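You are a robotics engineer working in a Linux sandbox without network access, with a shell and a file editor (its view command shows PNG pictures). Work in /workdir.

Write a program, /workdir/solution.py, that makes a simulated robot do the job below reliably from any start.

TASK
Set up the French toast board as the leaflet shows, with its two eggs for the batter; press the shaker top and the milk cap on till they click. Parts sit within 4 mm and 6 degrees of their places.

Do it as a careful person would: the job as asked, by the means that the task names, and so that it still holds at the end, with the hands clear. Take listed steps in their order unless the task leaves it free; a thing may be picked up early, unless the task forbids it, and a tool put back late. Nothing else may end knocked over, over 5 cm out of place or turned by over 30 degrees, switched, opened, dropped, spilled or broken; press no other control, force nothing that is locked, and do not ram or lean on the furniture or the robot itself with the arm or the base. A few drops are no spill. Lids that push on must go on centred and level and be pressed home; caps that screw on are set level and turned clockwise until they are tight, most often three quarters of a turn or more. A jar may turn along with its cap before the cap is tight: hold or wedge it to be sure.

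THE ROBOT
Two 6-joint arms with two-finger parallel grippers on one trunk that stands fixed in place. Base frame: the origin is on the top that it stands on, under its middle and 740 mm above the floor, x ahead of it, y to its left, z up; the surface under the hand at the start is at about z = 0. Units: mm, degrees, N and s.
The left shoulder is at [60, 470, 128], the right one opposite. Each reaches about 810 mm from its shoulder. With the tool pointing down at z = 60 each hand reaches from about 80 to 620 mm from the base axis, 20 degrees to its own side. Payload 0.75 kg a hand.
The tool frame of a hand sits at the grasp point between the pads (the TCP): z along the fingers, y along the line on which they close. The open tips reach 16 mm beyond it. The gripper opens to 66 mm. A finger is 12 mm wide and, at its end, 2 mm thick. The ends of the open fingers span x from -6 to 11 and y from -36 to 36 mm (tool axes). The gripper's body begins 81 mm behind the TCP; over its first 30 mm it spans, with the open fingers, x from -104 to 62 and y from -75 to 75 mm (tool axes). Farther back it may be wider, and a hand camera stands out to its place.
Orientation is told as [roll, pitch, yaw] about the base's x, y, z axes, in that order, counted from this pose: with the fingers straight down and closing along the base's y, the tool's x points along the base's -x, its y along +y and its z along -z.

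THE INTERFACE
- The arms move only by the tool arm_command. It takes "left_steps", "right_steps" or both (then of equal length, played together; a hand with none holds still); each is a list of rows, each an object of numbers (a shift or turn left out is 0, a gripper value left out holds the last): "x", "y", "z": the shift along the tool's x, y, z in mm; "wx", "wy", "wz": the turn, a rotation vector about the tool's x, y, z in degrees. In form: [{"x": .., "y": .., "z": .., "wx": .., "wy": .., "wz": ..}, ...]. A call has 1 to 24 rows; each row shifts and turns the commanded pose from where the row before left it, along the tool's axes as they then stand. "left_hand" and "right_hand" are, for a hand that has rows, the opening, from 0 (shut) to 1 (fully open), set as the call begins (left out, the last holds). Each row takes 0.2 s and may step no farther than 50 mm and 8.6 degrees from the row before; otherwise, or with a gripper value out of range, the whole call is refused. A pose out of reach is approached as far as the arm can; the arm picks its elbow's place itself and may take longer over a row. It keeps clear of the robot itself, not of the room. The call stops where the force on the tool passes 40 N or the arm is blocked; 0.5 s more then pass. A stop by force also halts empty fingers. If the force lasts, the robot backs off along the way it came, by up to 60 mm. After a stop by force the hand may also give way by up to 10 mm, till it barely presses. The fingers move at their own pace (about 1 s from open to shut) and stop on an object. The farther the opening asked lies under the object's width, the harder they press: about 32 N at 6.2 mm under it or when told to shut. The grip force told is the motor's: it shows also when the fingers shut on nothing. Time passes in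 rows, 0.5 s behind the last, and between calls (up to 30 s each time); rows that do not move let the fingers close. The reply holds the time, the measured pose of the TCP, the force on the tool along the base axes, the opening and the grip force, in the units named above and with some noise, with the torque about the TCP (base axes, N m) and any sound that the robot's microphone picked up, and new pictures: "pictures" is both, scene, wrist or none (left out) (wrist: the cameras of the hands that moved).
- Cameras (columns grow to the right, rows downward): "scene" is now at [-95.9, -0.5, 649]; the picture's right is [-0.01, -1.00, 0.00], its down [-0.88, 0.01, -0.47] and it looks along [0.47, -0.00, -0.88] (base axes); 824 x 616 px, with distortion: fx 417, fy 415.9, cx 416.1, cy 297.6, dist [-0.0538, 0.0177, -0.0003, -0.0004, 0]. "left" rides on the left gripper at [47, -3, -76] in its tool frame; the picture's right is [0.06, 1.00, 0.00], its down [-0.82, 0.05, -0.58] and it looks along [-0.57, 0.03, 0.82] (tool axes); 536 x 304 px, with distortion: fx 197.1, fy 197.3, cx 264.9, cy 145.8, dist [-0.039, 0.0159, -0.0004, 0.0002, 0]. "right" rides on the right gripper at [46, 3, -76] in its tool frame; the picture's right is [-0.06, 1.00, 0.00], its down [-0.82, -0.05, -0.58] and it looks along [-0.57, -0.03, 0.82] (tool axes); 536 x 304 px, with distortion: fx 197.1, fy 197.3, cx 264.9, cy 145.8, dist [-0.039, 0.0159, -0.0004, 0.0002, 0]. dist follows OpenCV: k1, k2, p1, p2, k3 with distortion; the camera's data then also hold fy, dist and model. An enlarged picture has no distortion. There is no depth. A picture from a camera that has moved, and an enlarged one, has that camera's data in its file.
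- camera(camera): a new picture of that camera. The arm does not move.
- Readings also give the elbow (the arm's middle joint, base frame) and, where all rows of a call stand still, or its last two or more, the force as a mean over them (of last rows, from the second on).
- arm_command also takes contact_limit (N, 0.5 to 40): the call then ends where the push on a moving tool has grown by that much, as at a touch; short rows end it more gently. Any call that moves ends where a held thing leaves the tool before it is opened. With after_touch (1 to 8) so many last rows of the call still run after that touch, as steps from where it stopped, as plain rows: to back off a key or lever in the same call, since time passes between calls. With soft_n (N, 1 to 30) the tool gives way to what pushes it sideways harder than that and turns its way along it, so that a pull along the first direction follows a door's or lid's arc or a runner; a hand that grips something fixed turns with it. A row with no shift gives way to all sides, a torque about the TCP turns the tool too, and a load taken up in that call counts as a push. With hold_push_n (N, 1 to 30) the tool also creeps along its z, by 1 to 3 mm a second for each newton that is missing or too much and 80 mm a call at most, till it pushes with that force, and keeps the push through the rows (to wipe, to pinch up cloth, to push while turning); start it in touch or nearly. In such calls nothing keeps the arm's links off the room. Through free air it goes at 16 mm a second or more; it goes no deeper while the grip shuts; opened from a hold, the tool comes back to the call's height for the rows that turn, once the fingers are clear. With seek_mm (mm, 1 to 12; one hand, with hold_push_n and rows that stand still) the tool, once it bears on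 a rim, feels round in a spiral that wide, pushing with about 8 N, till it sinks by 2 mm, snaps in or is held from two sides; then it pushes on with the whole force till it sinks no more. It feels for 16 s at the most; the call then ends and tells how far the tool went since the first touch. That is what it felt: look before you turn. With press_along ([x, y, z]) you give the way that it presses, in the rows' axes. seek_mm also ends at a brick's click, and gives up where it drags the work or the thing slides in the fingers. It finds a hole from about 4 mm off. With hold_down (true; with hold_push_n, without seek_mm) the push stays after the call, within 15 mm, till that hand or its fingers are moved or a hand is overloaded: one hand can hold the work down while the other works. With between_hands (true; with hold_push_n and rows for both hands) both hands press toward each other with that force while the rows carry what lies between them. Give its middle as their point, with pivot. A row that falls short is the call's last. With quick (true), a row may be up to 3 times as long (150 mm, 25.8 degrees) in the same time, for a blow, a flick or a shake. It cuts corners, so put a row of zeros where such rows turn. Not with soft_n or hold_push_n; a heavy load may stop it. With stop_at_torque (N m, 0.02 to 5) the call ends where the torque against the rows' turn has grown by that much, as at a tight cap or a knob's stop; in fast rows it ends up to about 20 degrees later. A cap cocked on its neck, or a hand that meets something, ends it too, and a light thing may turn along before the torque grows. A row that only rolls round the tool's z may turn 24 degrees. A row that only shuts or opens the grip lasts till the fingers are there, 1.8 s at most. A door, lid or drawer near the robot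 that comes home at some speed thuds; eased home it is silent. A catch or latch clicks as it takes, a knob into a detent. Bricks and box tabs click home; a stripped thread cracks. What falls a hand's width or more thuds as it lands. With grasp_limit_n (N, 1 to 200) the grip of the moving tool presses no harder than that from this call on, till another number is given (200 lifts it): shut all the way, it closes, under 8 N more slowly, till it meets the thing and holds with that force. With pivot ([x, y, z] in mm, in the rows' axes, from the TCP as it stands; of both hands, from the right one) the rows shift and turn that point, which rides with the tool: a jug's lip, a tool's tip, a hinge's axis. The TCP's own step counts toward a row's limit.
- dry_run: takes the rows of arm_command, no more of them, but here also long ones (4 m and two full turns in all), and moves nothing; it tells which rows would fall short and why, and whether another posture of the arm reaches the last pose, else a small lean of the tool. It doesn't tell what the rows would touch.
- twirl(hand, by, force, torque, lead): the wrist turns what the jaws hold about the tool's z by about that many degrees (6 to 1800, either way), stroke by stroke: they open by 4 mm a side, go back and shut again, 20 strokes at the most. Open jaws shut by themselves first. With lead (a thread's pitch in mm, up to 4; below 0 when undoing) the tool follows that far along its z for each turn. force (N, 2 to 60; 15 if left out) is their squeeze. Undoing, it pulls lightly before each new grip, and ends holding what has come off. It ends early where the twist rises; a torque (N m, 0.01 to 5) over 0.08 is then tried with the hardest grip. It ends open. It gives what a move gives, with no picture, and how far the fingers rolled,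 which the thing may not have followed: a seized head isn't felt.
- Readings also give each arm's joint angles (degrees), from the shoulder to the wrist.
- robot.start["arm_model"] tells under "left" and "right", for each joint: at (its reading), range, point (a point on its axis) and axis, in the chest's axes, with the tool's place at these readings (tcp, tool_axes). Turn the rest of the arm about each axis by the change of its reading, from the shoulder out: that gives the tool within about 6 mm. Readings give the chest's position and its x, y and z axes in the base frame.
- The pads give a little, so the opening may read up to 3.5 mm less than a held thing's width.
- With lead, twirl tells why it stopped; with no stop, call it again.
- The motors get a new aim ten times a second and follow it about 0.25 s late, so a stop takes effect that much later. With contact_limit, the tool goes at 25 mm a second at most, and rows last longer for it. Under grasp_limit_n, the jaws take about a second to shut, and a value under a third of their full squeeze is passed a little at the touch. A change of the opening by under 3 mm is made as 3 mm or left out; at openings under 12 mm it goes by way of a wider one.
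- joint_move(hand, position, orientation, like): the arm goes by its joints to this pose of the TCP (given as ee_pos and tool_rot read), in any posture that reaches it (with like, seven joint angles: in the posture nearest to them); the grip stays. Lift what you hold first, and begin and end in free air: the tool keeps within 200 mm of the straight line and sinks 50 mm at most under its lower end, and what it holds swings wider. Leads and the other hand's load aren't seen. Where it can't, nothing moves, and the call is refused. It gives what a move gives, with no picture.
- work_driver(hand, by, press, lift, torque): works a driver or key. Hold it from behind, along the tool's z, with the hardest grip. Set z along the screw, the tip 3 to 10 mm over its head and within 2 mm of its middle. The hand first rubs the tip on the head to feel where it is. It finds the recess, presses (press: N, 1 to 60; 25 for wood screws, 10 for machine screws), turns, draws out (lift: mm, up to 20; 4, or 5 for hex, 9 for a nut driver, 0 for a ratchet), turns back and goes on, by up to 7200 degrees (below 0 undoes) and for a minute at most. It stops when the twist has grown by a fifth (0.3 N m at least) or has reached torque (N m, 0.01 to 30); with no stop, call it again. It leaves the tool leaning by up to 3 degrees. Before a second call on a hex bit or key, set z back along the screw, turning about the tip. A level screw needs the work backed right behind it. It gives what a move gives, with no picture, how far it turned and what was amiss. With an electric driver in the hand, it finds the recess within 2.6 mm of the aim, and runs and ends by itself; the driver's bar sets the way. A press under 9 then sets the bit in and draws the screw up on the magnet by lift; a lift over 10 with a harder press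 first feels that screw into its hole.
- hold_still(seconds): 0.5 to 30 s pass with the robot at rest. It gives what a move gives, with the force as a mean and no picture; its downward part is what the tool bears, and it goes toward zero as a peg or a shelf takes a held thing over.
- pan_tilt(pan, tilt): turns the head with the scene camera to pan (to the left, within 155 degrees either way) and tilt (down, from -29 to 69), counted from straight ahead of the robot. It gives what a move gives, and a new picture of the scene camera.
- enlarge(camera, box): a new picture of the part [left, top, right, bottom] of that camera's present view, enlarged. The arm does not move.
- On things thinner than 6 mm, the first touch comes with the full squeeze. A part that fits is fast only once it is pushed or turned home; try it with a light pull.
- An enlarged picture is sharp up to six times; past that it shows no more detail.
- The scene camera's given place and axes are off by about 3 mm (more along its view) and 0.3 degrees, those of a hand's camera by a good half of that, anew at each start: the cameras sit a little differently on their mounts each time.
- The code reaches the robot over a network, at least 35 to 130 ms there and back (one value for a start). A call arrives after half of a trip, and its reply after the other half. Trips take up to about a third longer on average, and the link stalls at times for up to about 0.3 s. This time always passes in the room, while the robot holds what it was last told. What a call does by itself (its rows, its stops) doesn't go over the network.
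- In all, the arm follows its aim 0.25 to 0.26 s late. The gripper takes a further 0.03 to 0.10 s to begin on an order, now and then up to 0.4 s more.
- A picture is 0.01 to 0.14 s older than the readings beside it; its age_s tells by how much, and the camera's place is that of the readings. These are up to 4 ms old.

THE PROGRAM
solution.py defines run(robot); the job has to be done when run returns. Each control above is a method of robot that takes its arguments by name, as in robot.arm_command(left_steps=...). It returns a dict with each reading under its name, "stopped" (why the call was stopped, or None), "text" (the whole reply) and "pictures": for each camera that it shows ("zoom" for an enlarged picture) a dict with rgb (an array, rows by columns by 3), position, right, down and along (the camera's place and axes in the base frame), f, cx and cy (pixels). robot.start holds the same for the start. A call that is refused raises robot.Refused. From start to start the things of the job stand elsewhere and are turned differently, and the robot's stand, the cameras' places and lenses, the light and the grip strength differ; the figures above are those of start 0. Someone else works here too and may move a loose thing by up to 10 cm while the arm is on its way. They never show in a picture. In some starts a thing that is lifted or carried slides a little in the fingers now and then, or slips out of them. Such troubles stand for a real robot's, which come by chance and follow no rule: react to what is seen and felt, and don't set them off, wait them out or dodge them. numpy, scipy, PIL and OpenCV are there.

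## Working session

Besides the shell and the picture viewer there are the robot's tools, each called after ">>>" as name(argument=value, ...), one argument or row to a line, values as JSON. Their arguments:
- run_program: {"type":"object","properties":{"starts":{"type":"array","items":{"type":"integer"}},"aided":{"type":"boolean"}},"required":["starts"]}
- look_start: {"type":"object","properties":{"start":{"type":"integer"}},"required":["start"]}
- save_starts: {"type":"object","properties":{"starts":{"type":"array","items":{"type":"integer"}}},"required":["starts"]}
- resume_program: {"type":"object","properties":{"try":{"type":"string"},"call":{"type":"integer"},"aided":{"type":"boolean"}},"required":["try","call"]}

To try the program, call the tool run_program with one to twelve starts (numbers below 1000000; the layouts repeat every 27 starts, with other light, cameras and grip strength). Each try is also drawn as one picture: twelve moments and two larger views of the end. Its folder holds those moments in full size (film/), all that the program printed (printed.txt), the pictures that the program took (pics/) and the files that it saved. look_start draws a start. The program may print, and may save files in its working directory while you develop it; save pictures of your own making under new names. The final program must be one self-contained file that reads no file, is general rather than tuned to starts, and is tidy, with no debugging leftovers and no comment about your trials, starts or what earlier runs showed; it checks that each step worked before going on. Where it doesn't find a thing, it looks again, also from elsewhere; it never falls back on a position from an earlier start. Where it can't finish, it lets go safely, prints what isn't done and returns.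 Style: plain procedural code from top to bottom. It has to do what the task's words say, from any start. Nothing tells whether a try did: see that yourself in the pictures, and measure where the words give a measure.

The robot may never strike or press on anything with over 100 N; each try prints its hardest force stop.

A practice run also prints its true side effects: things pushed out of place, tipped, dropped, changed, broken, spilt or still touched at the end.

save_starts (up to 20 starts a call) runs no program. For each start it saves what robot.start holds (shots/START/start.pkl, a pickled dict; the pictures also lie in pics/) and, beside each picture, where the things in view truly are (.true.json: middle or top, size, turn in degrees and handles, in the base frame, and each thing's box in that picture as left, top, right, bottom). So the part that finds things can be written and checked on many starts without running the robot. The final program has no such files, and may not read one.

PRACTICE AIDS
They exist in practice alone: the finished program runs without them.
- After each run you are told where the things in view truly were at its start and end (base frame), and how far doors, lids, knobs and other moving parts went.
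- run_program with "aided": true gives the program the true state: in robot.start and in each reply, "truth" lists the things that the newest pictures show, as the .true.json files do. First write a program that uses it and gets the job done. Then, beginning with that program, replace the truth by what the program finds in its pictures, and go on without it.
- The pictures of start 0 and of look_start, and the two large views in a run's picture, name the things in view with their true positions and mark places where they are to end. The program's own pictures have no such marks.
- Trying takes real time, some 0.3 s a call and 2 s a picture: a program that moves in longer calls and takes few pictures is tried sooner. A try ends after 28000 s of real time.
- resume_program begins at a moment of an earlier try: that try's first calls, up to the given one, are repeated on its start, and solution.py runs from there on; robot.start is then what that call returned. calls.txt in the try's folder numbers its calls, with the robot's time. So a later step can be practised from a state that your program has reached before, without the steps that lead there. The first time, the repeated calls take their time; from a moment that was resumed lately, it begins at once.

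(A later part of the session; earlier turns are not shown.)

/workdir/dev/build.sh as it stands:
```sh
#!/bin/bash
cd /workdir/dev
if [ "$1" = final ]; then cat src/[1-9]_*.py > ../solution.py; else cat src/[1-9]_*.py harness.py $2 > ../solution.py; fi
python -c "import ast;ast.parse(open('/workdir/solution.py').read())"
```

```bash
cd /workdir/dev/src; cat 7_*.py
```

```text
# Keeping clear. The room is a map of heights, and hands come and go from above.

CELL, CORNER, MAP_SIZE = 2.5, np.array([-400, -900]), np.array([520, 720])
MARGINS = (2.5, 7.5, 15)
MAST = shape(blocks=[lathe((62, 0), (62, 35)), lathe((50, 35), (50, 105)),
                     np.vstack([ring(34, 100, (-8, 0)), ring(34, 650, (-130, 0))])])
# The arms stay out of the room behind the board, where the leaflet leans, and beside the right arm
BEHIND = shape(blocks=[np.vstack([box((0, 350), (-270, 270), (0,)), box((160, 350), (-270, 270), (280,))])])
BESIDE = shape(blocks=[box((-390, 880), (-890, -597), (0, 900))])


def cells(points):
    return np.clip(np.round((points[..., :2] - CORNER) / CELL).astype(int), 0, MAP_SIZE - 1)


def height_at(heights, points):
    return heights[tuple(np.moveaxis(cells(points), -1, 0))]


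def relief(bodies):
    heights = np.zeros(MAP_SIZE, np.float32)
    for form, frame in bodies:
        for line in form.lines:
            points = apply(frame, line)
            np.maximum.at(heights, tuple(cells(points).T), points[:, 2])
        for solid in form.solids:
            corners = cells(apply(frame, solid.points))
            window = tuple(slice(low, high + 1) for low, high in zip(corners.min(0), corners.max(0)))
            spots = np.moveaxis(np.mgrid[window], 0, -1) * CELL + CORNER
            planes = solid.planes @ inverse(frame)
            upward = planes[:, 2] > 0
            levels = -(spots @ planes[:, :2].T + planes[:, 3]) / np.where(upward, planes[:, 2] + 1e-6, planes[:, 2] - 1e-6)
            top, bottom = levels[..., upward].min(-1), levels[..., ~upward].max(-1)
            heights[window] = np.maximum(heights[window], np.where(top > bottom, top, 0))
    return heights


def widened(heights):
    sizes = [2 * round(margin / CELL) + 1 for margin in MARGINS]
    return [cv2.dilate(heights, cv2.getStructuringElement(cv2.MORPH_ELLIPSE, (size, size))) for size in sizes]


def with_bodies(maps, bodies):
    return np.maximum(maps, widened(relief(bodies)))


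def obstacles(job, but=None):
    """Height maps of all but this thing, widened by each of the margins."""
    corners = np.zeros((1, 3)) if job.board.pose is None else apply(job.board.pose, BOARD.lines[0])
    behind = pose([max(corners[:, 0].max() + 20, 490), corners[:, 1].mean(), 0])
    fixed = [(MAST, np.eye(4)), (BESIDE, np.eye(4)), (BEHIND, behind)]
    unseen = [(part.kind.form, seat_pose(part)) for part in job.parts
              if part.tried and part.pose is None and part is not but and part.base.pose is not None]
    return widened(relief(known_bodies(job, but) + fixed + unseen + [arm_bodies(arm)[0] for arm in job.arms]))


def wire(solids, spacing):
    """Points spread over the edges of these convex sets of points."""
    points = []
    for corners in solids:
        for a, b, _ in corners[ConvexHull(corners).simplices][:, [[0, 1, 2], [1, 2, 0], [2, 0, 1]]].reshape(-1, 3, 3):
            points.append(np.linspace(a, b, int(np.linalg.norm(b - a) / spacing * 2) + 2))
    points = np.vstack(points)
    return points[np.unique(points // spacing, axis=0, return_index=True)[1]]


BODY_WIRE = wire(GRIPPER_BODY, 10)
LINK_WIRES = [wire([solid.points for solid in link.solids], 25) for link in (UPPER_ARM, FOREARM)]


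def hand_wire(*gaps):
    """Points on the fingers at these openings."""
    solids = [finger for gap in gaps for finger in fingers(gap)]
    return np.vstack([*solids, wire(solids, 4)])


def within_limits(joints):
    return ((joints > LIMITS[:, 0]) & (joints < LIMITS[:, 1])).all()


def room_at(arm, joints, cloud, maps, above):
    """By how many of the margins the arm keeps clear, with the cloud this far above things."""
    if not within_limits(joints):
        return 0
    upper, fore, _ = links(arm, joints + arm.errors[:6])
    tool = true_tool(arm, joints, arm.errors)
    points = np.vstack([apply(tool, cloud) - [0, 0, above], apply(tool, BODY_WIRE) - [0, 0, above + 5],
                        apply(upper, LINK_WIRES[0]), apply(fore, LINK_WIRES[1])])
    at = tuple(cells(points).T)
    return sum((heights[at] < points[:, 2]).all() for heights in maps)


def strain(arm, tool, cloud, maps):
    """How awkward it is to come straight down to this tool pose; infinite if it can't be done."""
    joints = joints_for(arm, tool)
    room = room_at(arm, joints, cloud, maps, 0.5)
    if not room or joints[2] < 32 or not room_at(arm, joints_for(arm, raised(tool, 60)), cloud, maps, 0.5):
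        return np.inf
    spare = np.minimum(joints - LIMITS[:, 0], LIMITS[:, 1] - joints)
    return (tilt(-tool[:3, 2]) / 40) ** 2 + (3, 1, 0)[room - 1] + np.exp(-spare / 15).sum() * 2


def can_swing(arm, tool, cloud, maps, above):
    """Whether the way by the joints between this pose and the park is clear, at first by so much."""
    first, last = joints_for(arm, tool), joints_for(arm, arm.park)
    return all(room_at(arm, first + share * (last - first), cloud, maps, min(above + 300 * share, 25)) >= 2
               for share in np.linspace(0, 1, 30) ** 1.5)


def way_in(arm, tool, cloud, maps):
    """A pose above this one to which the arm can swing from its park, or None."""
    tools = (raised(tool, height) for height in range(50, 220, 20))
    return next((tool for tool in tools if can_swing(arm, tool, cloud, maps, 25)), None)


def way_out(arm, tool, cloud, maps, bodies):
    """The poses by which the open hand leaves these bodies, so that it can swing to its park, or None."""
    crowded = with_bodies(maps, bodies)
    for back, above in product((raised(tool @ pose([0, 0, -40]), 8), raised(tool, 30)), (25, 5)):
        if all(room_at(arm, joints_for(arm, step), cloud, maps, 0) for step in between(tool, back, (0.3, 0.6, 1))):
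            for height in range(20, 200, 20):
                if can_swing(arm, raised(back, height), cloud, crowded, above):
                    return [back, raised(back, height)]
    return None


def level_ways(arm, start, end, may_tumble):
    """Lines of poses from start to end: straight, bowed to either side, and by the joints."""
    shares = np.linspace(0, 1, 36)
    line, side = between(start, end, shares), unit(np.cross([0, 0, 1], (end - start)[:3, 3]))
    ways = [line]
    for bow, phases in product((40, -40, 90, -90, 160, -160), (shares, shares ** 2, (1 - shares) ** 2)):
        ways.append([pose(side * bow * np.sin(np.pi * phase)) @ tool for phase, tool in zip(phases, line)])
    if may_tumble:
        path = np.linspace(*(joints_for(arm, raised(tool, 40)) for tool in (start, end)), len(shares))
        ways.append([raised(true_tool(arm, joints, arm.errors), -40) for joints in path])
    return ways


def lifted(way, cloud, maps):
    """The line of poses, raised no more than it takes for the hand and its load to pass over things."""
    points = np.array([apply(tool, np.vstack([cloud, BODY_WIRE])) for tool in way])
    marks = milestones(way)
    near, wide = ((height_at(heights, points) + 16 - points[..., 2]).max(1) for heights in maps[1:])
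    needs = np.maximum(np.where(np.minimum(marks, marks[-1] - marks) < 25, near, wide), 20)
    lifts = (needs - 0.8 * np.maximum(np.abs(marks - marks[:, None]) - 15, 0)).max(1)
    return [raised(tool, lift) for tool, lift in zip(way, lifts)]


def way_across(arm, start, end, cloud, maps, may_tumble):
    """A clear path for the loaded tool from above the start to above the end, or None. It keeps low."""
    def exposure(way):
        frames = [start, *way, end]
        return np.diff(milestones(frames)) @ [(apply(tool, cloud)[:, 2].min() + 20) ** 2 for tool in frames[1:]]

    for way in sorted((lifted(way, cloud, maps) for way in level_ways(arm, start, end, may_tumble)), key=exposure):
        joints = np.array([joints_for(arm, tool) for tool in way])
        if np.abs(np.diff(joints, axis=0)).max() < 25 and all(room_at(arm, angles, cloud, maps, 10) >= 2 for angles in joints):
            return [way[0], *paced(way)]
    return None


def misturn(sort, angle):
    """By how much a thing that is turned by this angle differs in its turn from one that isn't."""
    return min(angle % sort.period, -angle % sort.period) if sort.period else 0


def move_options(job, thing, origin, seat, grips, cloud, maps):
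    """The arms, grips and turns at the seat that can be had, the easiest and best turned first."""
    sort, options = thing.kind, []
    worst = max(misturn(sort, heading(inverse(seat) @ origin)) - 10, 0) if in_place(origin, seat) else 90
    yaws = [yaw for yaw in range(0, 360, 15 if sort.spins else sort.period) if misturn(sort, yaw) <= worst]
    for arm in job.arms:
        strains = {}
        for grip in grips:
            start = origin @ grip
            first = strain(arm, start, cloud, maps) + 4 * sum(span(start, tool) < 100 for tool in thing.failures)
            for yaw in yaws if first < np.inf else ():
                end = seat @ yawed(yaw) @ grip
                key = (end.round(1) + 0).tobytes()
                if key not in strains:
                    strains[key] = strain(arm, end, cloud, maps)
                wrong = misturn(sort, yaw)
                swept = np.abs(joints_for(arm, end) - joints_for(arm, start))[3:].max()
                options.append((first + strains[key] + swept / 100 + 8 * (wrong > 0) + wrong / 5, arm, grip, yaw))
    return [option[1:] for option in sorted(options, key=lambda option: option[0]) if option[0] < np.inf]


def tipped(job, seat, shift, depth, lean):
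    """A square foot over this seat, leaning on one corner, which is so far shifted and sunk into the hole."""
    way = job.board.pose[:3, :3] @ [1, -1, 0]
    twist = [*(shift * way[:2]), BOARD_TOP - HOLE_FLOOR - depth, *(lean * unit(np.cross([0, 0, 1], way)))]
    return motion(np.array(twist), seat[:3, 3] + 20.8 * way) @ seat


def in_place(frame, seat):
    """Whether a thing with this pose sits on this seat, however it is turned about its own axis."""
    offset = inverse(seat) @ frame
    return np.linalg.norm(offset[:2, 3]) < 3.7 and abs(offset[2, 3]) < 4 and tilt(offset[:3, 2]) < 6


def plan_move(job, thing, origin, seat, final=True):
    """The arm, grip and ways that bring the thing from this pose to this seat, or None."""
    form, maps = thing.kind.form, obstacles(job, thing)
    crowded = with_bodies(maps, [(form, origin)])
    load = wire([solid.points for solid in form.solids] + [form.points], 8)
    tips = final and thing.name == "shaker"
    for (width, grips), spare in product(holds_for(thing.kind, origin), (22, 11)):
        gap = min(max(width, 10) + spare, 66)
        cloud, comes, tries = hand_wire(gap, (gap + width) / 2, width), {}, 0
        for arm, grip, yaw in move_options(job, thing, origin, seat, grips, cloud, maps):
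            start, goal, key = origin @ grip, seat @ yawed(yaw), (arm.name, id(grip))
            if key not in comes:
                comes[key] = way_in(arm, start, cloud, crowded) if in_reach(job, arm, start) else None
            if comes[key] is None or tips and strain(arm, tipped(job, goal, 0, 3, 12) @ grip, cloud, maps) == np.inf:
                continue
            if in_place(origin, seat):
                across = paced([raised(start, 2), raised(goal @ grip, 2)])
                across *= all(room_at(arm, joints_for(arm, tool), cloud, maps, 0) for tool in across)
            else:
                loaded = np.vstack([hand_wire(width), apply(inverse(grip), load)])
                across = way_across(arm, start, goal @ grip, loaded, maps, tilt(origin[:3, 2]) > 45)
            if across and way_out(arm, goal @ grip, cloud, maps, [(form, goal)]) and in_reach(job, arm, goal @ grip):
                return Record(arm=arm, grip=grip, width=width, gap=gap, origin=origin, goal=goal, come=comes[key],
                              across=across, tips=tips, entry=thing.entry if final else 8)
            tries += 1
            if tries == 60:
                break
    return None


def relay_spots(job, thing, seat):
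    """Poses at which the thing can be left for a new grip: an egg askew in its hole, others on the table."""
    sort, heights = thing.kind, obstacles(job, thing)[-1]
    if sort.form is EGG:
        return tumbled(sort, seat, (30, 60, 90, 120), 45)
    best = []
    for lean in (sort.rests[0][0], *(sort.falls[-1:] if tilt(thing.pose[:3, 2]) > 45 else ())):
        spots = [pose(spot) @ resting(sort, lean, yaw) for spot in box(range(140, 470, 40), range(-200, 201, 40), (0,))
                 for yaw in (range(0, 360, 45) if lean else (heading(seat),))]
        spots = [spot for spot in spots if not height_at(heights, apply(spot, sort.form.points)).any()]
        best += sorted(spots, key=lambda spot: np.linalg.norm(apply(spot, sort.mark) - [250, 0, 0]))[:40]
    return best


def plan_relay(job, thing, seat):
    """A move to a spot from where the thing can be brought to this seat, or None."""
    for spot in relay_spots(job, thing, seat):
        plan = plan_move(job, thing, thing.pose, spot, False)
        if plan and plan_move(job, thing, plan.goal, seat):
            return plan
    return None


def plan_press(job, lid):
    """The arm and the pose in the lid's frame at which its shut fingers bear on the lid, or None."""
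    maps, cloud = obstacles(job, lid), hand_wire(0)
    options = [(strain(arm, lid.pose @ grip, cloud, maps), arm, grip)
               for arm in job.arms for grip in round_grips(lid.kind.form.points[:, 2].max(), 0)]
    for cost, arm, grip in sorted(options, key=lambda option: option[0]):
        come = way_in(arm, lid.pose @ grip, cloud, maps) if cost < np.inf else None
        if come is not None and in_reach(job, arm, lid.pose @ grip):
            return Record(arm=arm, grip=grip, come=come)
    return None
```

```bash
cd /workdir/dev/src; cat 8_*.py; cat ../harness.py
```

```text
def attempt(job, action, *arguments):
    """Carries the action out, and tells whether it went as planned."""
    try:
        action(job, *arguments)
    except (Setback, job.robot.Refused) as trouble:
        print(f"Setback: {trouble}")
        return False
    return True


def insist(job, action, *arguments):
    return any(attempt(job, action, *arguments) for _ in range(3))


# Looking with the hands

def look_at(job, arm, point, swivel, slant, distances, but=None):
    """The hand's view of this point from above, or None if the arm can't get there. It ends parked."""
    maps, cloud = obstacles(job), hand_wire(66)
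    outward = np.degrees(np.arctan2(*(point - arm.shoulder)[1::-1]))
    attitude = turn([0, 0, outward + swivel]) @ turn([0, -slant, 0]) @ DOWN
    for distance in distances:
        above = way_in(arm, pose(point - distance * attitude @ unit(np.array([-0.3, 0, 1])), attitude), cloud, maps)
        if above is not None:
            view = hand_view(job, arm, but) if attempt(job, swing, arm, above) else None
            insist(job, park, arm)
            return view
    return None


def look_at_board(job, arm):
    """Finds the arm's errors from views of the board in several postures."""
    for swivel, slant in ((0, 10), (45, 25), (-45, 25)):
        look_at(job, arm, apply(job.board.pose, [0, 0, BOARD_TOP]), swivel, slant, (150, 180, 210))


def measure(job, thing):
    """Finds where the thing has come to rest, from the scene camera and the hands' last views."""
    if thing.pose is None:
        return
    fit = fit_thing(job, thing, thing.pose, [close_view(job, thing, thing.pose), *thing.glimpses], 2.5, 2.5, 2.5, 3)
    if fit.trust > 0.55:
        thing.pose, thing.lean, thing.glimpses = fit.pose, KNOWN_LEAN, []
    else:
        thing.pose, thing.lean = None, ANY_LEAN


def look_closer(job, thing):
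    """Makes sure how a thing lies that may have fallen, with the nearer hand's camera."""
    middle = apply(thing.pose, thing.kind.middle)
    for arm in sorted(job.arms, key=lambda arm: np.linalg.norm(middle - arm.shoulder)):
        view = look_at(job, arm, middle, 0, 15, (60, 110), thing)
        if view:
            views = [view, close_view(job, thing, thing.pose)]
            fit = refine(job, thing, thing.pose, views, ANY_LEAN, False)
            thing.pose, thing.lean = (fit.pose, KNOWN_LEAN) if fit.trust > 0.55 else (None, ANY_LEAN)
            return


def look_from_elsewhere(job):
    """Searches with the hands' cameras for the things that the scene camera doesn't show."""
    for arm in job.arms:
        for angle, reach in ((0, 240), (30, 300), (60, 340), (75, 280)):
            missing = [thing for thing in job.things if thing.pose is None]
            tool = pose(arm.shoulder) @ yawed(-arm.side * angle) @ pose([reach, 0, 140], DOWN)
            if missing and can_swing(arm, tool, hand_wire(66), obstacles(job), 25):
                view = attempt(job, swing, arm, tool) and hand_view(job, arm)
                insist(job, park, arm)
                for thing in missing if view else ():
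                    search(job, thing, [view], False)


def spot(job, arm, thing, with_scene=False):
    """Makes sure where the resting thing is, with the hand's camera and if need be the scene camera too."""
    before, views = thing.pose, [hand_view(job, arm, thing)]
    if with_scene:
        views.append(close_view(job, thing, before))
    fit = fit_thing(job, thing, before, views, 3, 2.5 + with_scene, 0.5 + thing.lean / 3, 2)
    shift = np.linalg.norm((fit.pose - before) @ [*thing.kind.mark, 1])
    if fit.trust > 0.55 and shift < 6 or fit.trust > 0.48 and shift < 2.5 and with_scene:
        thing.pose = fit.pose
    elif not with_scene:
        spot(job, arm, thing, True)
    else:
        thing.pose = fit.pose if fit.trust > 0.55 else None
        raise Setback(f"the {thing.name} is not where it was")


def check_hold(job, thing, plan):
    """Measures with both cameras how the thing sits in the fingers. An egg that has rolled
    there is to go in as it is, and is righted afterwards."""
    arm = plan.arm
    views = [hand_view(job, arm, thing)]
    guess = tool_pose(arm) @ arm.held
    views.append(close_view(job, thing, guess))
    spin = 3 if thing.kind.period else 0.01
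    fit = fit_thing(job, thing, guess, views, 2.5, 3, 3, spin)
    if fit.share < 0.65:
        slid = fit_thing(job, thing, guess, views, 6, 9, 10, 3 * spin)
        slid = fit_thing(job, thing, slid.pose, views, 2.5, 3, 3, spin)
        if slid.share > fit.share + 0.12:
            fit = slid
    if fit.trust < 0.55:
        fit = max(fit, fit_thing(job, thing, guess, views[:1], 2.5, 3, 3, spin), key=lambda fit: fit.trust)
    if fit.trust < 0.42:
        raise Setback(f"the {thing.name} is not in the hand as it should be")
    before, arm.held = arm.held, inverse(tool_pose(arm)) @ fit.pose
    rolled = inverse(before) @ arm.held
    if thing.kind.form is EGG and tilt(rolled[:3, 2]) > 12:
        plan.goal = plan.goal @ motion(np.r_[0, 0, 0, turn_of(rolled)], thing.kind.middle)


# Moving things

def height_over(arm, tool):
    return (tool_pose(arm) - tool)[2, 3]


def lower(job, arm, tool):
    """Feels the way straight down toward this pose till the hand bears; gives how far above it that is."""
    heights, sags, forces = [height_over(arm, tool)], [arm.sag], []
    while heights[-1] > -6:
        reply = follow(job, arm, [raised(tool, heights[-1] - depth) for depth in (1.5, 3)], 0.5)
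        heights.append(height_over(arm, tool))
        sags.append(arm.sag)
        forces.append(reply[f"{arm.name}_wrist_force"][2])
        patience = 2 if heights[-1] < 2 else 4
        stuck = len(heights) > patience and heights[-1 - patience] - heights[-1] < 0.5 * patience
        if stuck or heights[-1] < 2 and forces[-1] > np.median(forces[:3]) + 4.5:
            arm.sag = sags[-1 - (patience if stuck else 1)]
            break
    follow(job, arm, [raised(tool, heights[-1])], 0)
    return heights[-1]


def pick(job, thing, plan):
    arm = plan.arm
    set_fingers(job, arm, plan.gap)
    swing(job, arm, plan.come)
    spot(job, arm, thing, True)
    glide(job, arm, raised(thing.pose @ plan.grip, 45))
    settle(job, arm, raised(thing.pose @ plan.grip, 42), 1.5)
    spot(job, arm, thing)
    glide(job, arm, raised(thing.pose @ plan.grip, 3), 4, contact_limit=14)
    spot(job, arm, thing)
    settle(job, arm, thing.pose @ plan.grip, 1)
    held = inverse(tool_pose(arm)) @ thing.pose
    if np.linalg.norm((held @ plan.grip)[:3, 3]) > 4:
        raise Setback(f"the fingers don't get to the {thing.name}")
    set_fingers(job, arm, 0, thing.kind.squeeze)
    if not max(plan.width - 5, 0.5) < arm.gap < plan.width + 1.5:
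        raise Setback(f"the fingers haven't closed on the {thing.name} alone")
    arm.held, arm.least_gap = held, arm.gap / 3
    plan.origin, thing.pose, thing.lean = thing.pose, None, ANY_LEAN


def tip_in(job, arm, seat):
    """Dips a corner of the square foot into its hole, draws it against the walls, and rights it."""
    def tool(shift, depth, lean):
        return tipped(job, seat, shift, depth, lean) @ inverse(arm.held)

    glide(job, arm, tool(-3, -8, 12), 10)
    for depth in (-4, 0, 3.2):
        settle(job, arm, tool(-3, depth, 12), 1)
    follow(job, arm, paced([tool(-3, 3.2, 12), tool(3, 3.2, 12)], 2)
           + between(tool(3, 3.2, 12), tool(3, 5, 0), eased(8)), 0)


def put(job, thing, plan):
    arm = plan.arm
    glide(job, arm, plan.across[0], 10)
    follow(job, arm, plan.across[1:])
    if in_place(plan.origin, plan.goal):
        lower(job, arm, plan.goal @ inverse(arm.held))
        return
    check_hold(job, thing, plan)
    for _ in range(3):
        glide(job, arm, raised(plan.goal, plan.entry + 13) @ inverse(arm.held), 10)
        settle(job, arm, raised(plan.goal, plan.entry + 11) @ inverse(arm.held), 2)
        check_hold(job, thing, plan)
        if plan.tips:
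            tip_in(job, arm, plan.goal)
        if lower(job, arm, plan.goal @ inverse(arm.held)) < plan.entry - 4:
            return
    raise Setback(f"the {thing.name} doesn't go in")


def put_back(job, plan):
    arm = plan.arm
    if arm.held is None:
        return
    nearest = min(range(len(plan.across)), key=lambda k: np.abs(plan.across[k] - tool_pose(arm)).max())
    glide(job, arm, plan.across[nearest], 10)
    follow(job, arm, plan.across[nearest::-1])
    glide(job, arm, raised(plan.origin, 20) @ inverse(arm.held), 8)
    lower(job, arm, plan.origin @ inverse(arm.held))


def let_go(job, thing, plan):
    arm = plan.arm
    thing.last = tool_pose(arm)
    if arm.held is not None:
        thing.pose, arm.held = tool_pose(arm) @ arm.held, None
    set_fingers(job, arm, plan.gap)


def withdraw(job, arm, thing):
    """Takes the empty hand out from among the things, looks back at this one, and parks."""
    tool, there = tool_pose(arm), [] if thing.pose is None else [body(thing)]
    way = way_out(arm, tool, hand_wire(arm.gap), obstacles(job, thing), there)
    for waypoint in way or [raised(tool, np.clip(260 - tool[2, 3], 0, 150))]:
        glide(job, arm, waypoint, 10)
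    thing.glimpses = [hand_view(job, arm, thing)]
    park(job, arm)


def move(job, thing):
    seat = seat_pose(thing)
    plan = plan_move(job, thing, thing.pose, seat)
    if plan is None and in_place(thing.pose, seat):
        raise Setback(f"there is no way to turn the {thing.name} in its place")
    plan = plan or plan_relay(job, thing, seat)
    if plan is None:
        thing.pose = None
        raise Setback(f"there is no way to bring the {thing.name} to its place")
    clicks = job.clicks
    if attempt(job, pick, thing, plan) and attempt(job, put, thing, plan):
        let_go(job, thing, plan)
        thing.pose = raised(thing.pose, min((plan.goal - thing.pose)[2, 3] + 1, 0))
        thing.tried, thing.clicked = True, job.clicks > clicks
    else:
        thing.failures.append(plan.origin @ plan.grip)
        insist(job, put_back, plan)
        let_go(job, thing, plan)
    insist(job, withdraw, plan.arm, thing)
    measure(job, thing)


def push_home(job, lid, plan):
    """Pushes with shut fingers straight down on the lid, ever harder, till it clicks."""
    arm, clicks = plan.arm, job.clicks
    set_fingers(job, arm, 0, 20)
    swing(job, arm, plan.come)
    glide(job, arm, raised(lid.pose @ plan.grip, 40))
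    spot(job, arm, lid)
    tool = lid.pose @ plan.grip
    glide(job, arm, raised(tool, 12), 8)
    settle(job, arm, raised(tool, 10), 1.5)
    if lower(job, arm, tool) < -4:
        raise Setback(f"the fingers have missed the {lid.name}")
    rest = arm.sag
    rates = [true_tool(arm, arm.joints + nudge, arm.errors) - tool_pose(arm) for nudge in np.eye(6) / 100]
    give = -np.degrees(np.degrees(100 * np.array(rates)[:, 2, 3]) / STIFFNESS)
    try:
        for _ in range(24):
            arm.sag = arm.sag + 2.5 * give
            reply = follow(job, arm, [raised(tool, height_over(arm, tool))], 0.5)
            if job.clicks > clicks or reply[f"{arm.name}_wrist_force"][2] > 37 or height_over(arm, tool) < -12:
                break
    finally:
        arm.sag = rest
    follow(job, arm, [raised(tool, height_over(arm, tool) + 2)], 0)


def press(job, lid):
    plan = plan_press(job, lid)
    if plan is None:
        raise Setback(f"there is no way to press the {lid.name}")
    clicks = job.clicks
    attempt(job, push_home, lid, plan)
    lid.clicked = job.clicks > clicks
    insist(job, withdraw, plan.arm, lid)
    measure(job, lid)


# The job

# The leaflet's steps: the part, what it sits on, its place there, and how deep it goes in
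LEAFLET = [
    *(("tub", "board", (*at, HOLE_FLOOR), 14) for at in OVALS),
    *(("egg", "board", (*at, HOLE_FLOOR), 14) for at in EGG_HOLES),
    ("milk", "board", (*MILK_HOLE, HOLE_FLOOR), 14),
    ("cap", "milk", (0, 0, 101.3), 9),
    ("shaker", "board", (*SQUARE_HOLE, HOLE_FLOOR), 14),
    ("top", "shaker", (0, 0, 67), 12),
    ("vanilla", "board", (*VANILLA_HOLE, HOLE_FLOOR), 14),
    ("fork", "board", (*TUBE, BOARD_TOP), 42),
]


def make_thing(name, **more):
    """Lean is how far its tilt is in doubt, glimpses are views of it from the hand that left it."""
    return Record(name=name, kind=KINDS[name], pose=None, lean=KNOWN_LEAN, glimpses=[], last=None, tried=False, **more)


def make_job(robot):
    job = Record(robot=robot, level=np.eye(4), clicks=0, parts=[],
                 board=make_thing("board"), trays=[make_thing("tray"), make_thing("tray")],
                 arms=[make_arm("left", 1, [200, 560, 260]), make_arm("right", -1, [250, -480, 300])])
    for name, on, place, entry in LEAFLET:
        base = next(thing for thing in [job.board, *job.parts] if thing.name == on)
        job.parts.append(make_thing(name, base=base, seat=pose(place), entry=entry, clicked=False, attempts=0, failures=[]))
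    job.things = [job.board, *job.trays, *job.parts]
    return job


def share_out(job):
    """Gives each of two like parts the nearer of their places."""
    for one, other in zip(job.parts, job.parts[1:]):
        if one.name == other.name and one.pose is not None and other.pose is not None:
            ways = np.sqrt([[np.linalg.norm((part.pose - seat_pose(owner))[:3, 3]) for owner in (one, other)]
                            for part in (one, other)])
            if ways[0, 1] + ways[1, 0] < ways[0, 0] + ways[1, 1]:
                one.pose, one.lean, other.pose, other.lean = other.pose, other.lean, one.pose, one.lean


def is_seated(part):
    if part.pose is None or seat_pose(part) is None:
        return False
    wrong = misturn(part.kind, heading(inverse(seat_pose(part)) @ part.pose))
    return in_place(part.pose, seat_pose(part)) and (wrong < 5 or part.kind.spins and part.attempts > 4)


def is_done(job, part):
    return is_seated(part) and (part.clicked or part.base is job.board)


def work(job):
    """Takes the steps in their order, each till it is done; gives the parts that aren't."""
    while True:
        for part in job.parts:
            if part.pose is not None and part.lean == ANY_LEAN:
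                look_closer(job, part)
        share_out(job)
        todo = [part for part in job.parts if not is_done(job, part)]
        if not todo or todo[0].attempts == 8:
            return todo
        part = todo[0]
        if part.pose is None or seat_pose(part) is None or job.board.pose is None:
            survey(job)
            look_from_elsewhere(job)
        else:
            attempt(job, press if is_seated(part) else move, part)
            survey(job)
        part.attempts += 1


def run(robot):
    job = make_job(robot)
    read(job, robot.start)
    for arm in job.arms:
        insist(job, park, arm)
    job.whole = robot.pan_tilt(pan=0, tilt=54)["pictures"]["scene"]
    survey(job)
    if job.board.pose is None:
        look_from_elsewhere(job)
    if job.board.pose is None:
        print("Nothing is done: the board was not found.")
        return
    for arm in job.arms:
        look_at_board(job, arm)
    look_from_elsewhere(job)
    left = work(job)
    print("Not done: " + ", ".join(part.name for part in left) if left else "The board is set up.")


# ---- development harness ----
import sys as _sys, time as _time, pickle as _pickle
_sys.path.insert(0, '/workdir/dev')
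np.set_printoptions(linewidth=220, suppress=True, precision=2)
_D = Record(out=None, job=None, n=0, t0=_time.time(), truth=[], pic=0)
def dbg(*a): print(f"[{_D.n}]", *a, file=_D.out, flush=True)
class _Log:
    def __init__(s, robot):
        s._r = robot; s.start = robot.start; s.Refused = robot.Refused; s._f = open('log.pkl', 'wb'); s._put('start', {}, robot.start)
    def _put(s, name, kw, r):
        q = dict(r); q['pictures'] = {c: {k: v for k, v in p.items() if k != 'rgb'} for c, p in r.get('pictures', {}).items()}
        _pickle.dump((_D.n, name, kw, q), s._f); s._f.flush()
        if r.get('pictures'): _D.truth = r.get('truth', []); _D.pic += 1
        if r.get('stopped'): dbg('STOPPED', r['stopped'])
        for k in r:
            if 'sound' in k or 'heard' in k or 'click' in k: dbg('SOUND', r[k], 'F', r['left_wrist_force'], r['right_wrist_force'])
    def __getattr__(s, name):
        def call(**kw):
            _D.n += 1
            r = getattr(s._r, name)(**kw); s._put(name, kw, r); return r
        return call
_TN = {'board': 'station board', 'tub': 'dipping tub', 'vanilla': 'vanilla bottle', 'cap': 'milk bottle cap', 'shaker': 'square cinnamon shaker', 'milk': 'small milk bottle', 'egg': 'white egg', 'fork': 'beating fork', 'top': 'shaker top', 'tray': 'tray'}
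_MID = {'board': 36, 'tub': 38.5, 'vanilla': 44.5, 'cap': 6.2, 'shaker': 39.5, 'milk': 55, 'egg': 28, 'fork': 88, 'top': 8.2, 'tray': 6}
def _truth(thing):
    c = apply(thing.pose, [0, 0, _MID[thing.name]]); ts = [t for t in _D.truth if _TN[thing.name] in t['name'] and 'centre' in t]
    if not ts: return ''
    t = min(ts, key=lambda t: np.linalg.norm(c - t['centre']))
    return f"| e-t {(c - t['centre']).round(1)} yaw {t.get('yaw')} tilt {t.get('tilt')} z {t.get('foot_top_z')[0]}"
def _overlay(tag, views, bodies, others):
    ims = []
    for v in views:
        im = np.clip(v.image - 25, 0, 255).astype(np.uint8)
        P, n, _ = edge_points(v, bodies, others, 6)
        if len(P):
            uv = project(v, P); r, g = edge_offsets(v, uv, n, 2); ok = (np.abs(r) < 1.2) & (alignment(v.grain, uv, n) > 0.1)
            for (a, b), k in zip(uv, ok): cv2.circle(im, (int(a * 16), int(b * 16)), 14, (0, 255, 255) if k else (255, 0, 255), -1, cv2.LINE_AA, 4)
        ims.append(cv2.resize(im, (int(im.shape[1] * 400 / im.shape[0]), 400), interpolation=cv2.INTER_AREA if im.shape[0] > 400 else cv2.INTER_CUBIC))
    cv2.imwrite(f'o{_D.n:04d}_{tag}.jpg', np.hstack(ims)[..., ::-1], [1, 88])
def _wrap(name):
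    def deco(f):
        g = globals()[name]; globals()[name] = lambda *a, **k: f(g, *a, **k)
    return deco
@_wrap('match')
def _(g, views, bodies, others, pivot, spread):
    f = _D.fit = g(views, bodies, others, pivot, spread)
    _overlay('cal' if spread.shape[1] > 6 else 'fit', views, [(s, getattr(f, 'change', np.eye(4)) @ T) for s, T in bodies], others)
    f.twist = spread @ f.amounts if f.count else None
    return f
@_wrap('fit_thing')
def _(g, job, thing, guess, views, *a, **k):
    r = g(job, thing, guess, views, *a, **k); f = _D.fit; t = Record(name=thing.name, pose=r.pose)
    dbg('  fit', _sys._getframe(3 if _sys._getframe(2).f_code.co_name == 'refine' else 2).f_code.co_name, thing.name, len(views), f'share {r.share:.2f}/{f.outline:.2f} n {f.count} d', None if f.twist is None else f.twist.round(1), r.pose[:3, 3].round(1), f'yaw {heading(r.pose):.1f} tilt {tilt(r.pose[:3,2]):.1f}', _truth(t))
    return r
@_wrap('hand_view')
def _(g, job, arm, *a, **k):
    v = g(job, arm, *a, **k); f = _D.fit
    dbg('  cal', arm.name, f'share {f.share:.2f} n {f.count} d', None if f.twist is None else f.twist.round(1), 'off', arm.errors[:6].round(1))
    return v
@_wrap('likeness')
def _(g, job, thing, views):
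    r = g(job, thing, views); _D.hm.append(f'{thing.name[:3]} {r:.2f}'); return r
@_wrap('in_reach')
def _(g, job, arm, tool):
    r = g(job, arm, tool)
    if not r: dbg('  unreachable', arm.name, tool[:3, 3].round(), joints_for(arm, tool).round())
    return r
@_wrap('survey')
def _(g, job):
    _D.hm = []; g(job); dbg('SURVEY', *_D.hm)
    for p in job.parts:
        if p.tried and p.pose is not None and seat_pose(p) is not None and (p is _D.part or not is_seated(p)):
            dbg('SEAT', p.name, twist_of(inverse(seat_pose(p)) @ p.pose, np.zeros(3)).round(1), is_seated(p), p.clicked)
_D.part = None
@_wrap('plan_move')
def _(g, job, thing, origin, *a, **k):
    t = _time.time(); p = g(job, thing, origin, *a, **k); _D.part = thing
    if _sys._getframe(2).f_code.co_name == 'plan_relay' and (p is None or origin is not thing.pose): return p
    dbg('PLAN', thing.name, None if p is None else f"{p.arm.name} gap {p.gap} tilt {tilt(-(origin @ p.grip)[:3,2]):.0f} q {joints_for(p.arm, origin @ p.grip).round()} -> {joints_for(p.arm, p.goal @ p.grip).round()}", f'{_time.time()-t:.1f}s total {_time.time()-_D.t0:.0f}s pics {_D.pic}')
    _D.goal = None if p is None else p.goal
    return p
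@_wrap('follow')
def _(g, job, arm, path, *a, **k):
    r = g(job, arm, path, *a, **k); T = tool_pose(arm)
    if arm.held is None: dbg('    go', len(path), 'miss', twist_of(T @ inverse(path[-1]), path[-1][:3, 3]).round(1), f'z {T[2,3]:.1f} F', np.array(r[arm.name + '_wrist_force']))
    else: dbg('    go', len(path), 'part-goal', twist_of(T @ arm.held @ inverse(_D.goal), _D.goal[:3, 3]).round(1), 'F', np.array(r[arm.name + '_wrist_force']), 'gap', arm.gap)
    return r
@_wrap('lower')
def _(g, *a):
    h = g(*a); dbg('  LOWER', round(h, 1)); return h
@_wrap('set_fingers')
def _(g, job, arm, *a, **k):
    r = g(job, arm, *a, **k); dbg('  fingers', a, 'gap', arm.gap, 'force', r[arm.name + '_grasp_force']); return r
@_wrap('share_out')
def _(g, job):
    _pickle.dump(dict(n=_D.n, job={k: v for k, v in vars(job).items() if k not in ('robot', 'arms', 'things', 'parts', 'board', 'trays')},
        items=[{k: v for k, v in vars(x).items() if k not in ('kind', 'base', 'seat', 'entry')} for x in job.arms + job.things]), open(f'state{_D.n}.pkl', 'wb'))
    g(job)
def print(*a, _p=print, **k):
    _p(*a, **k)
    if 'file' not in k and _D.out: _p(f'[{_D.n}] PRINT', *a, file=_D.out, flush=True)
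@_wrap('run')
def _(g, robot):
    _D.out = open('debug.txt', 'w')
    try:
        if robot.start['time'] > 0:
            path = open('/workdir/dev/resume.txt').read().strip(); st = _pickle.load(open(path, 'rb')); _D.n = st['n']
            job = make_job(_Log(robot)); vars(job).update(st['job'])
            for a, b in zip(job.arms + job.things, st['items']): vars(a).update(b)
            for t in job.things: t.attempts = min(getattr(t, 'attempts', 0), 1); t.last = (t.pose if t.last is None else t.last)
            exec(open('/workdir/dev/resume_extra.txt').read())
            dbg('RESUMED', path, [p.name for p in work(job)])
        else: g(_Log(robot))
    finally: dbg('END', f'{_time.time()-_D.t0:.0f}s pics {_D.pic}')
```

```bash
cd /workdir/dev; ./build.sh final; rm -rf src_v3; cp -r src src_v3; cat moved.py; cat sum.sh; wc ../solution.py
```

```text
import pickle, sys, numpy as np
def load(run):
    f=open(f'/workdir/runs/{run}/log.pkl','rb'); L=[]
    while True:
        try: L.append(pickle.load(f))
        except EOFError: return L
for run in sys.argv[1:]:
    last={}
    for n,name,kw,r in load(run):
        if not r.get('pictures'): continue
        for t in r.get('truth',[]):
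            if ('tray' in t['name'] or 'station' in t['name'] or 'leaflet' in t['name']) and 'centre' in t:
                c=np.array(t['centre'])
                if t['name'] in last and np.linalg.norm(c-last[t['name']][0])>1.0: print(run,last[t['name']][1],n,t['name'],(c-last[t['name']][0]).round(1),t.get('yaw'))
                last[t['name']]=c,n
#!/bin/bash
# sum.sh run [from] [to]
awk -F'[][]' -v a=${2:-0} -v b=${3:-99999} '$2>=a && $2<=b' /workdir/runs/$1/debug.txt | grep -E "PLAN|SEAT|LOWER|SOUND|PRINT|STOP|END" | sed 's/  */ /g; s/ total [0-9]*s pics [0-9]*//' | cut -c1-130 | grep -v "PLAN.*None" | uniq | head -n 60
 1550  9352 73903 ../solution.py
```

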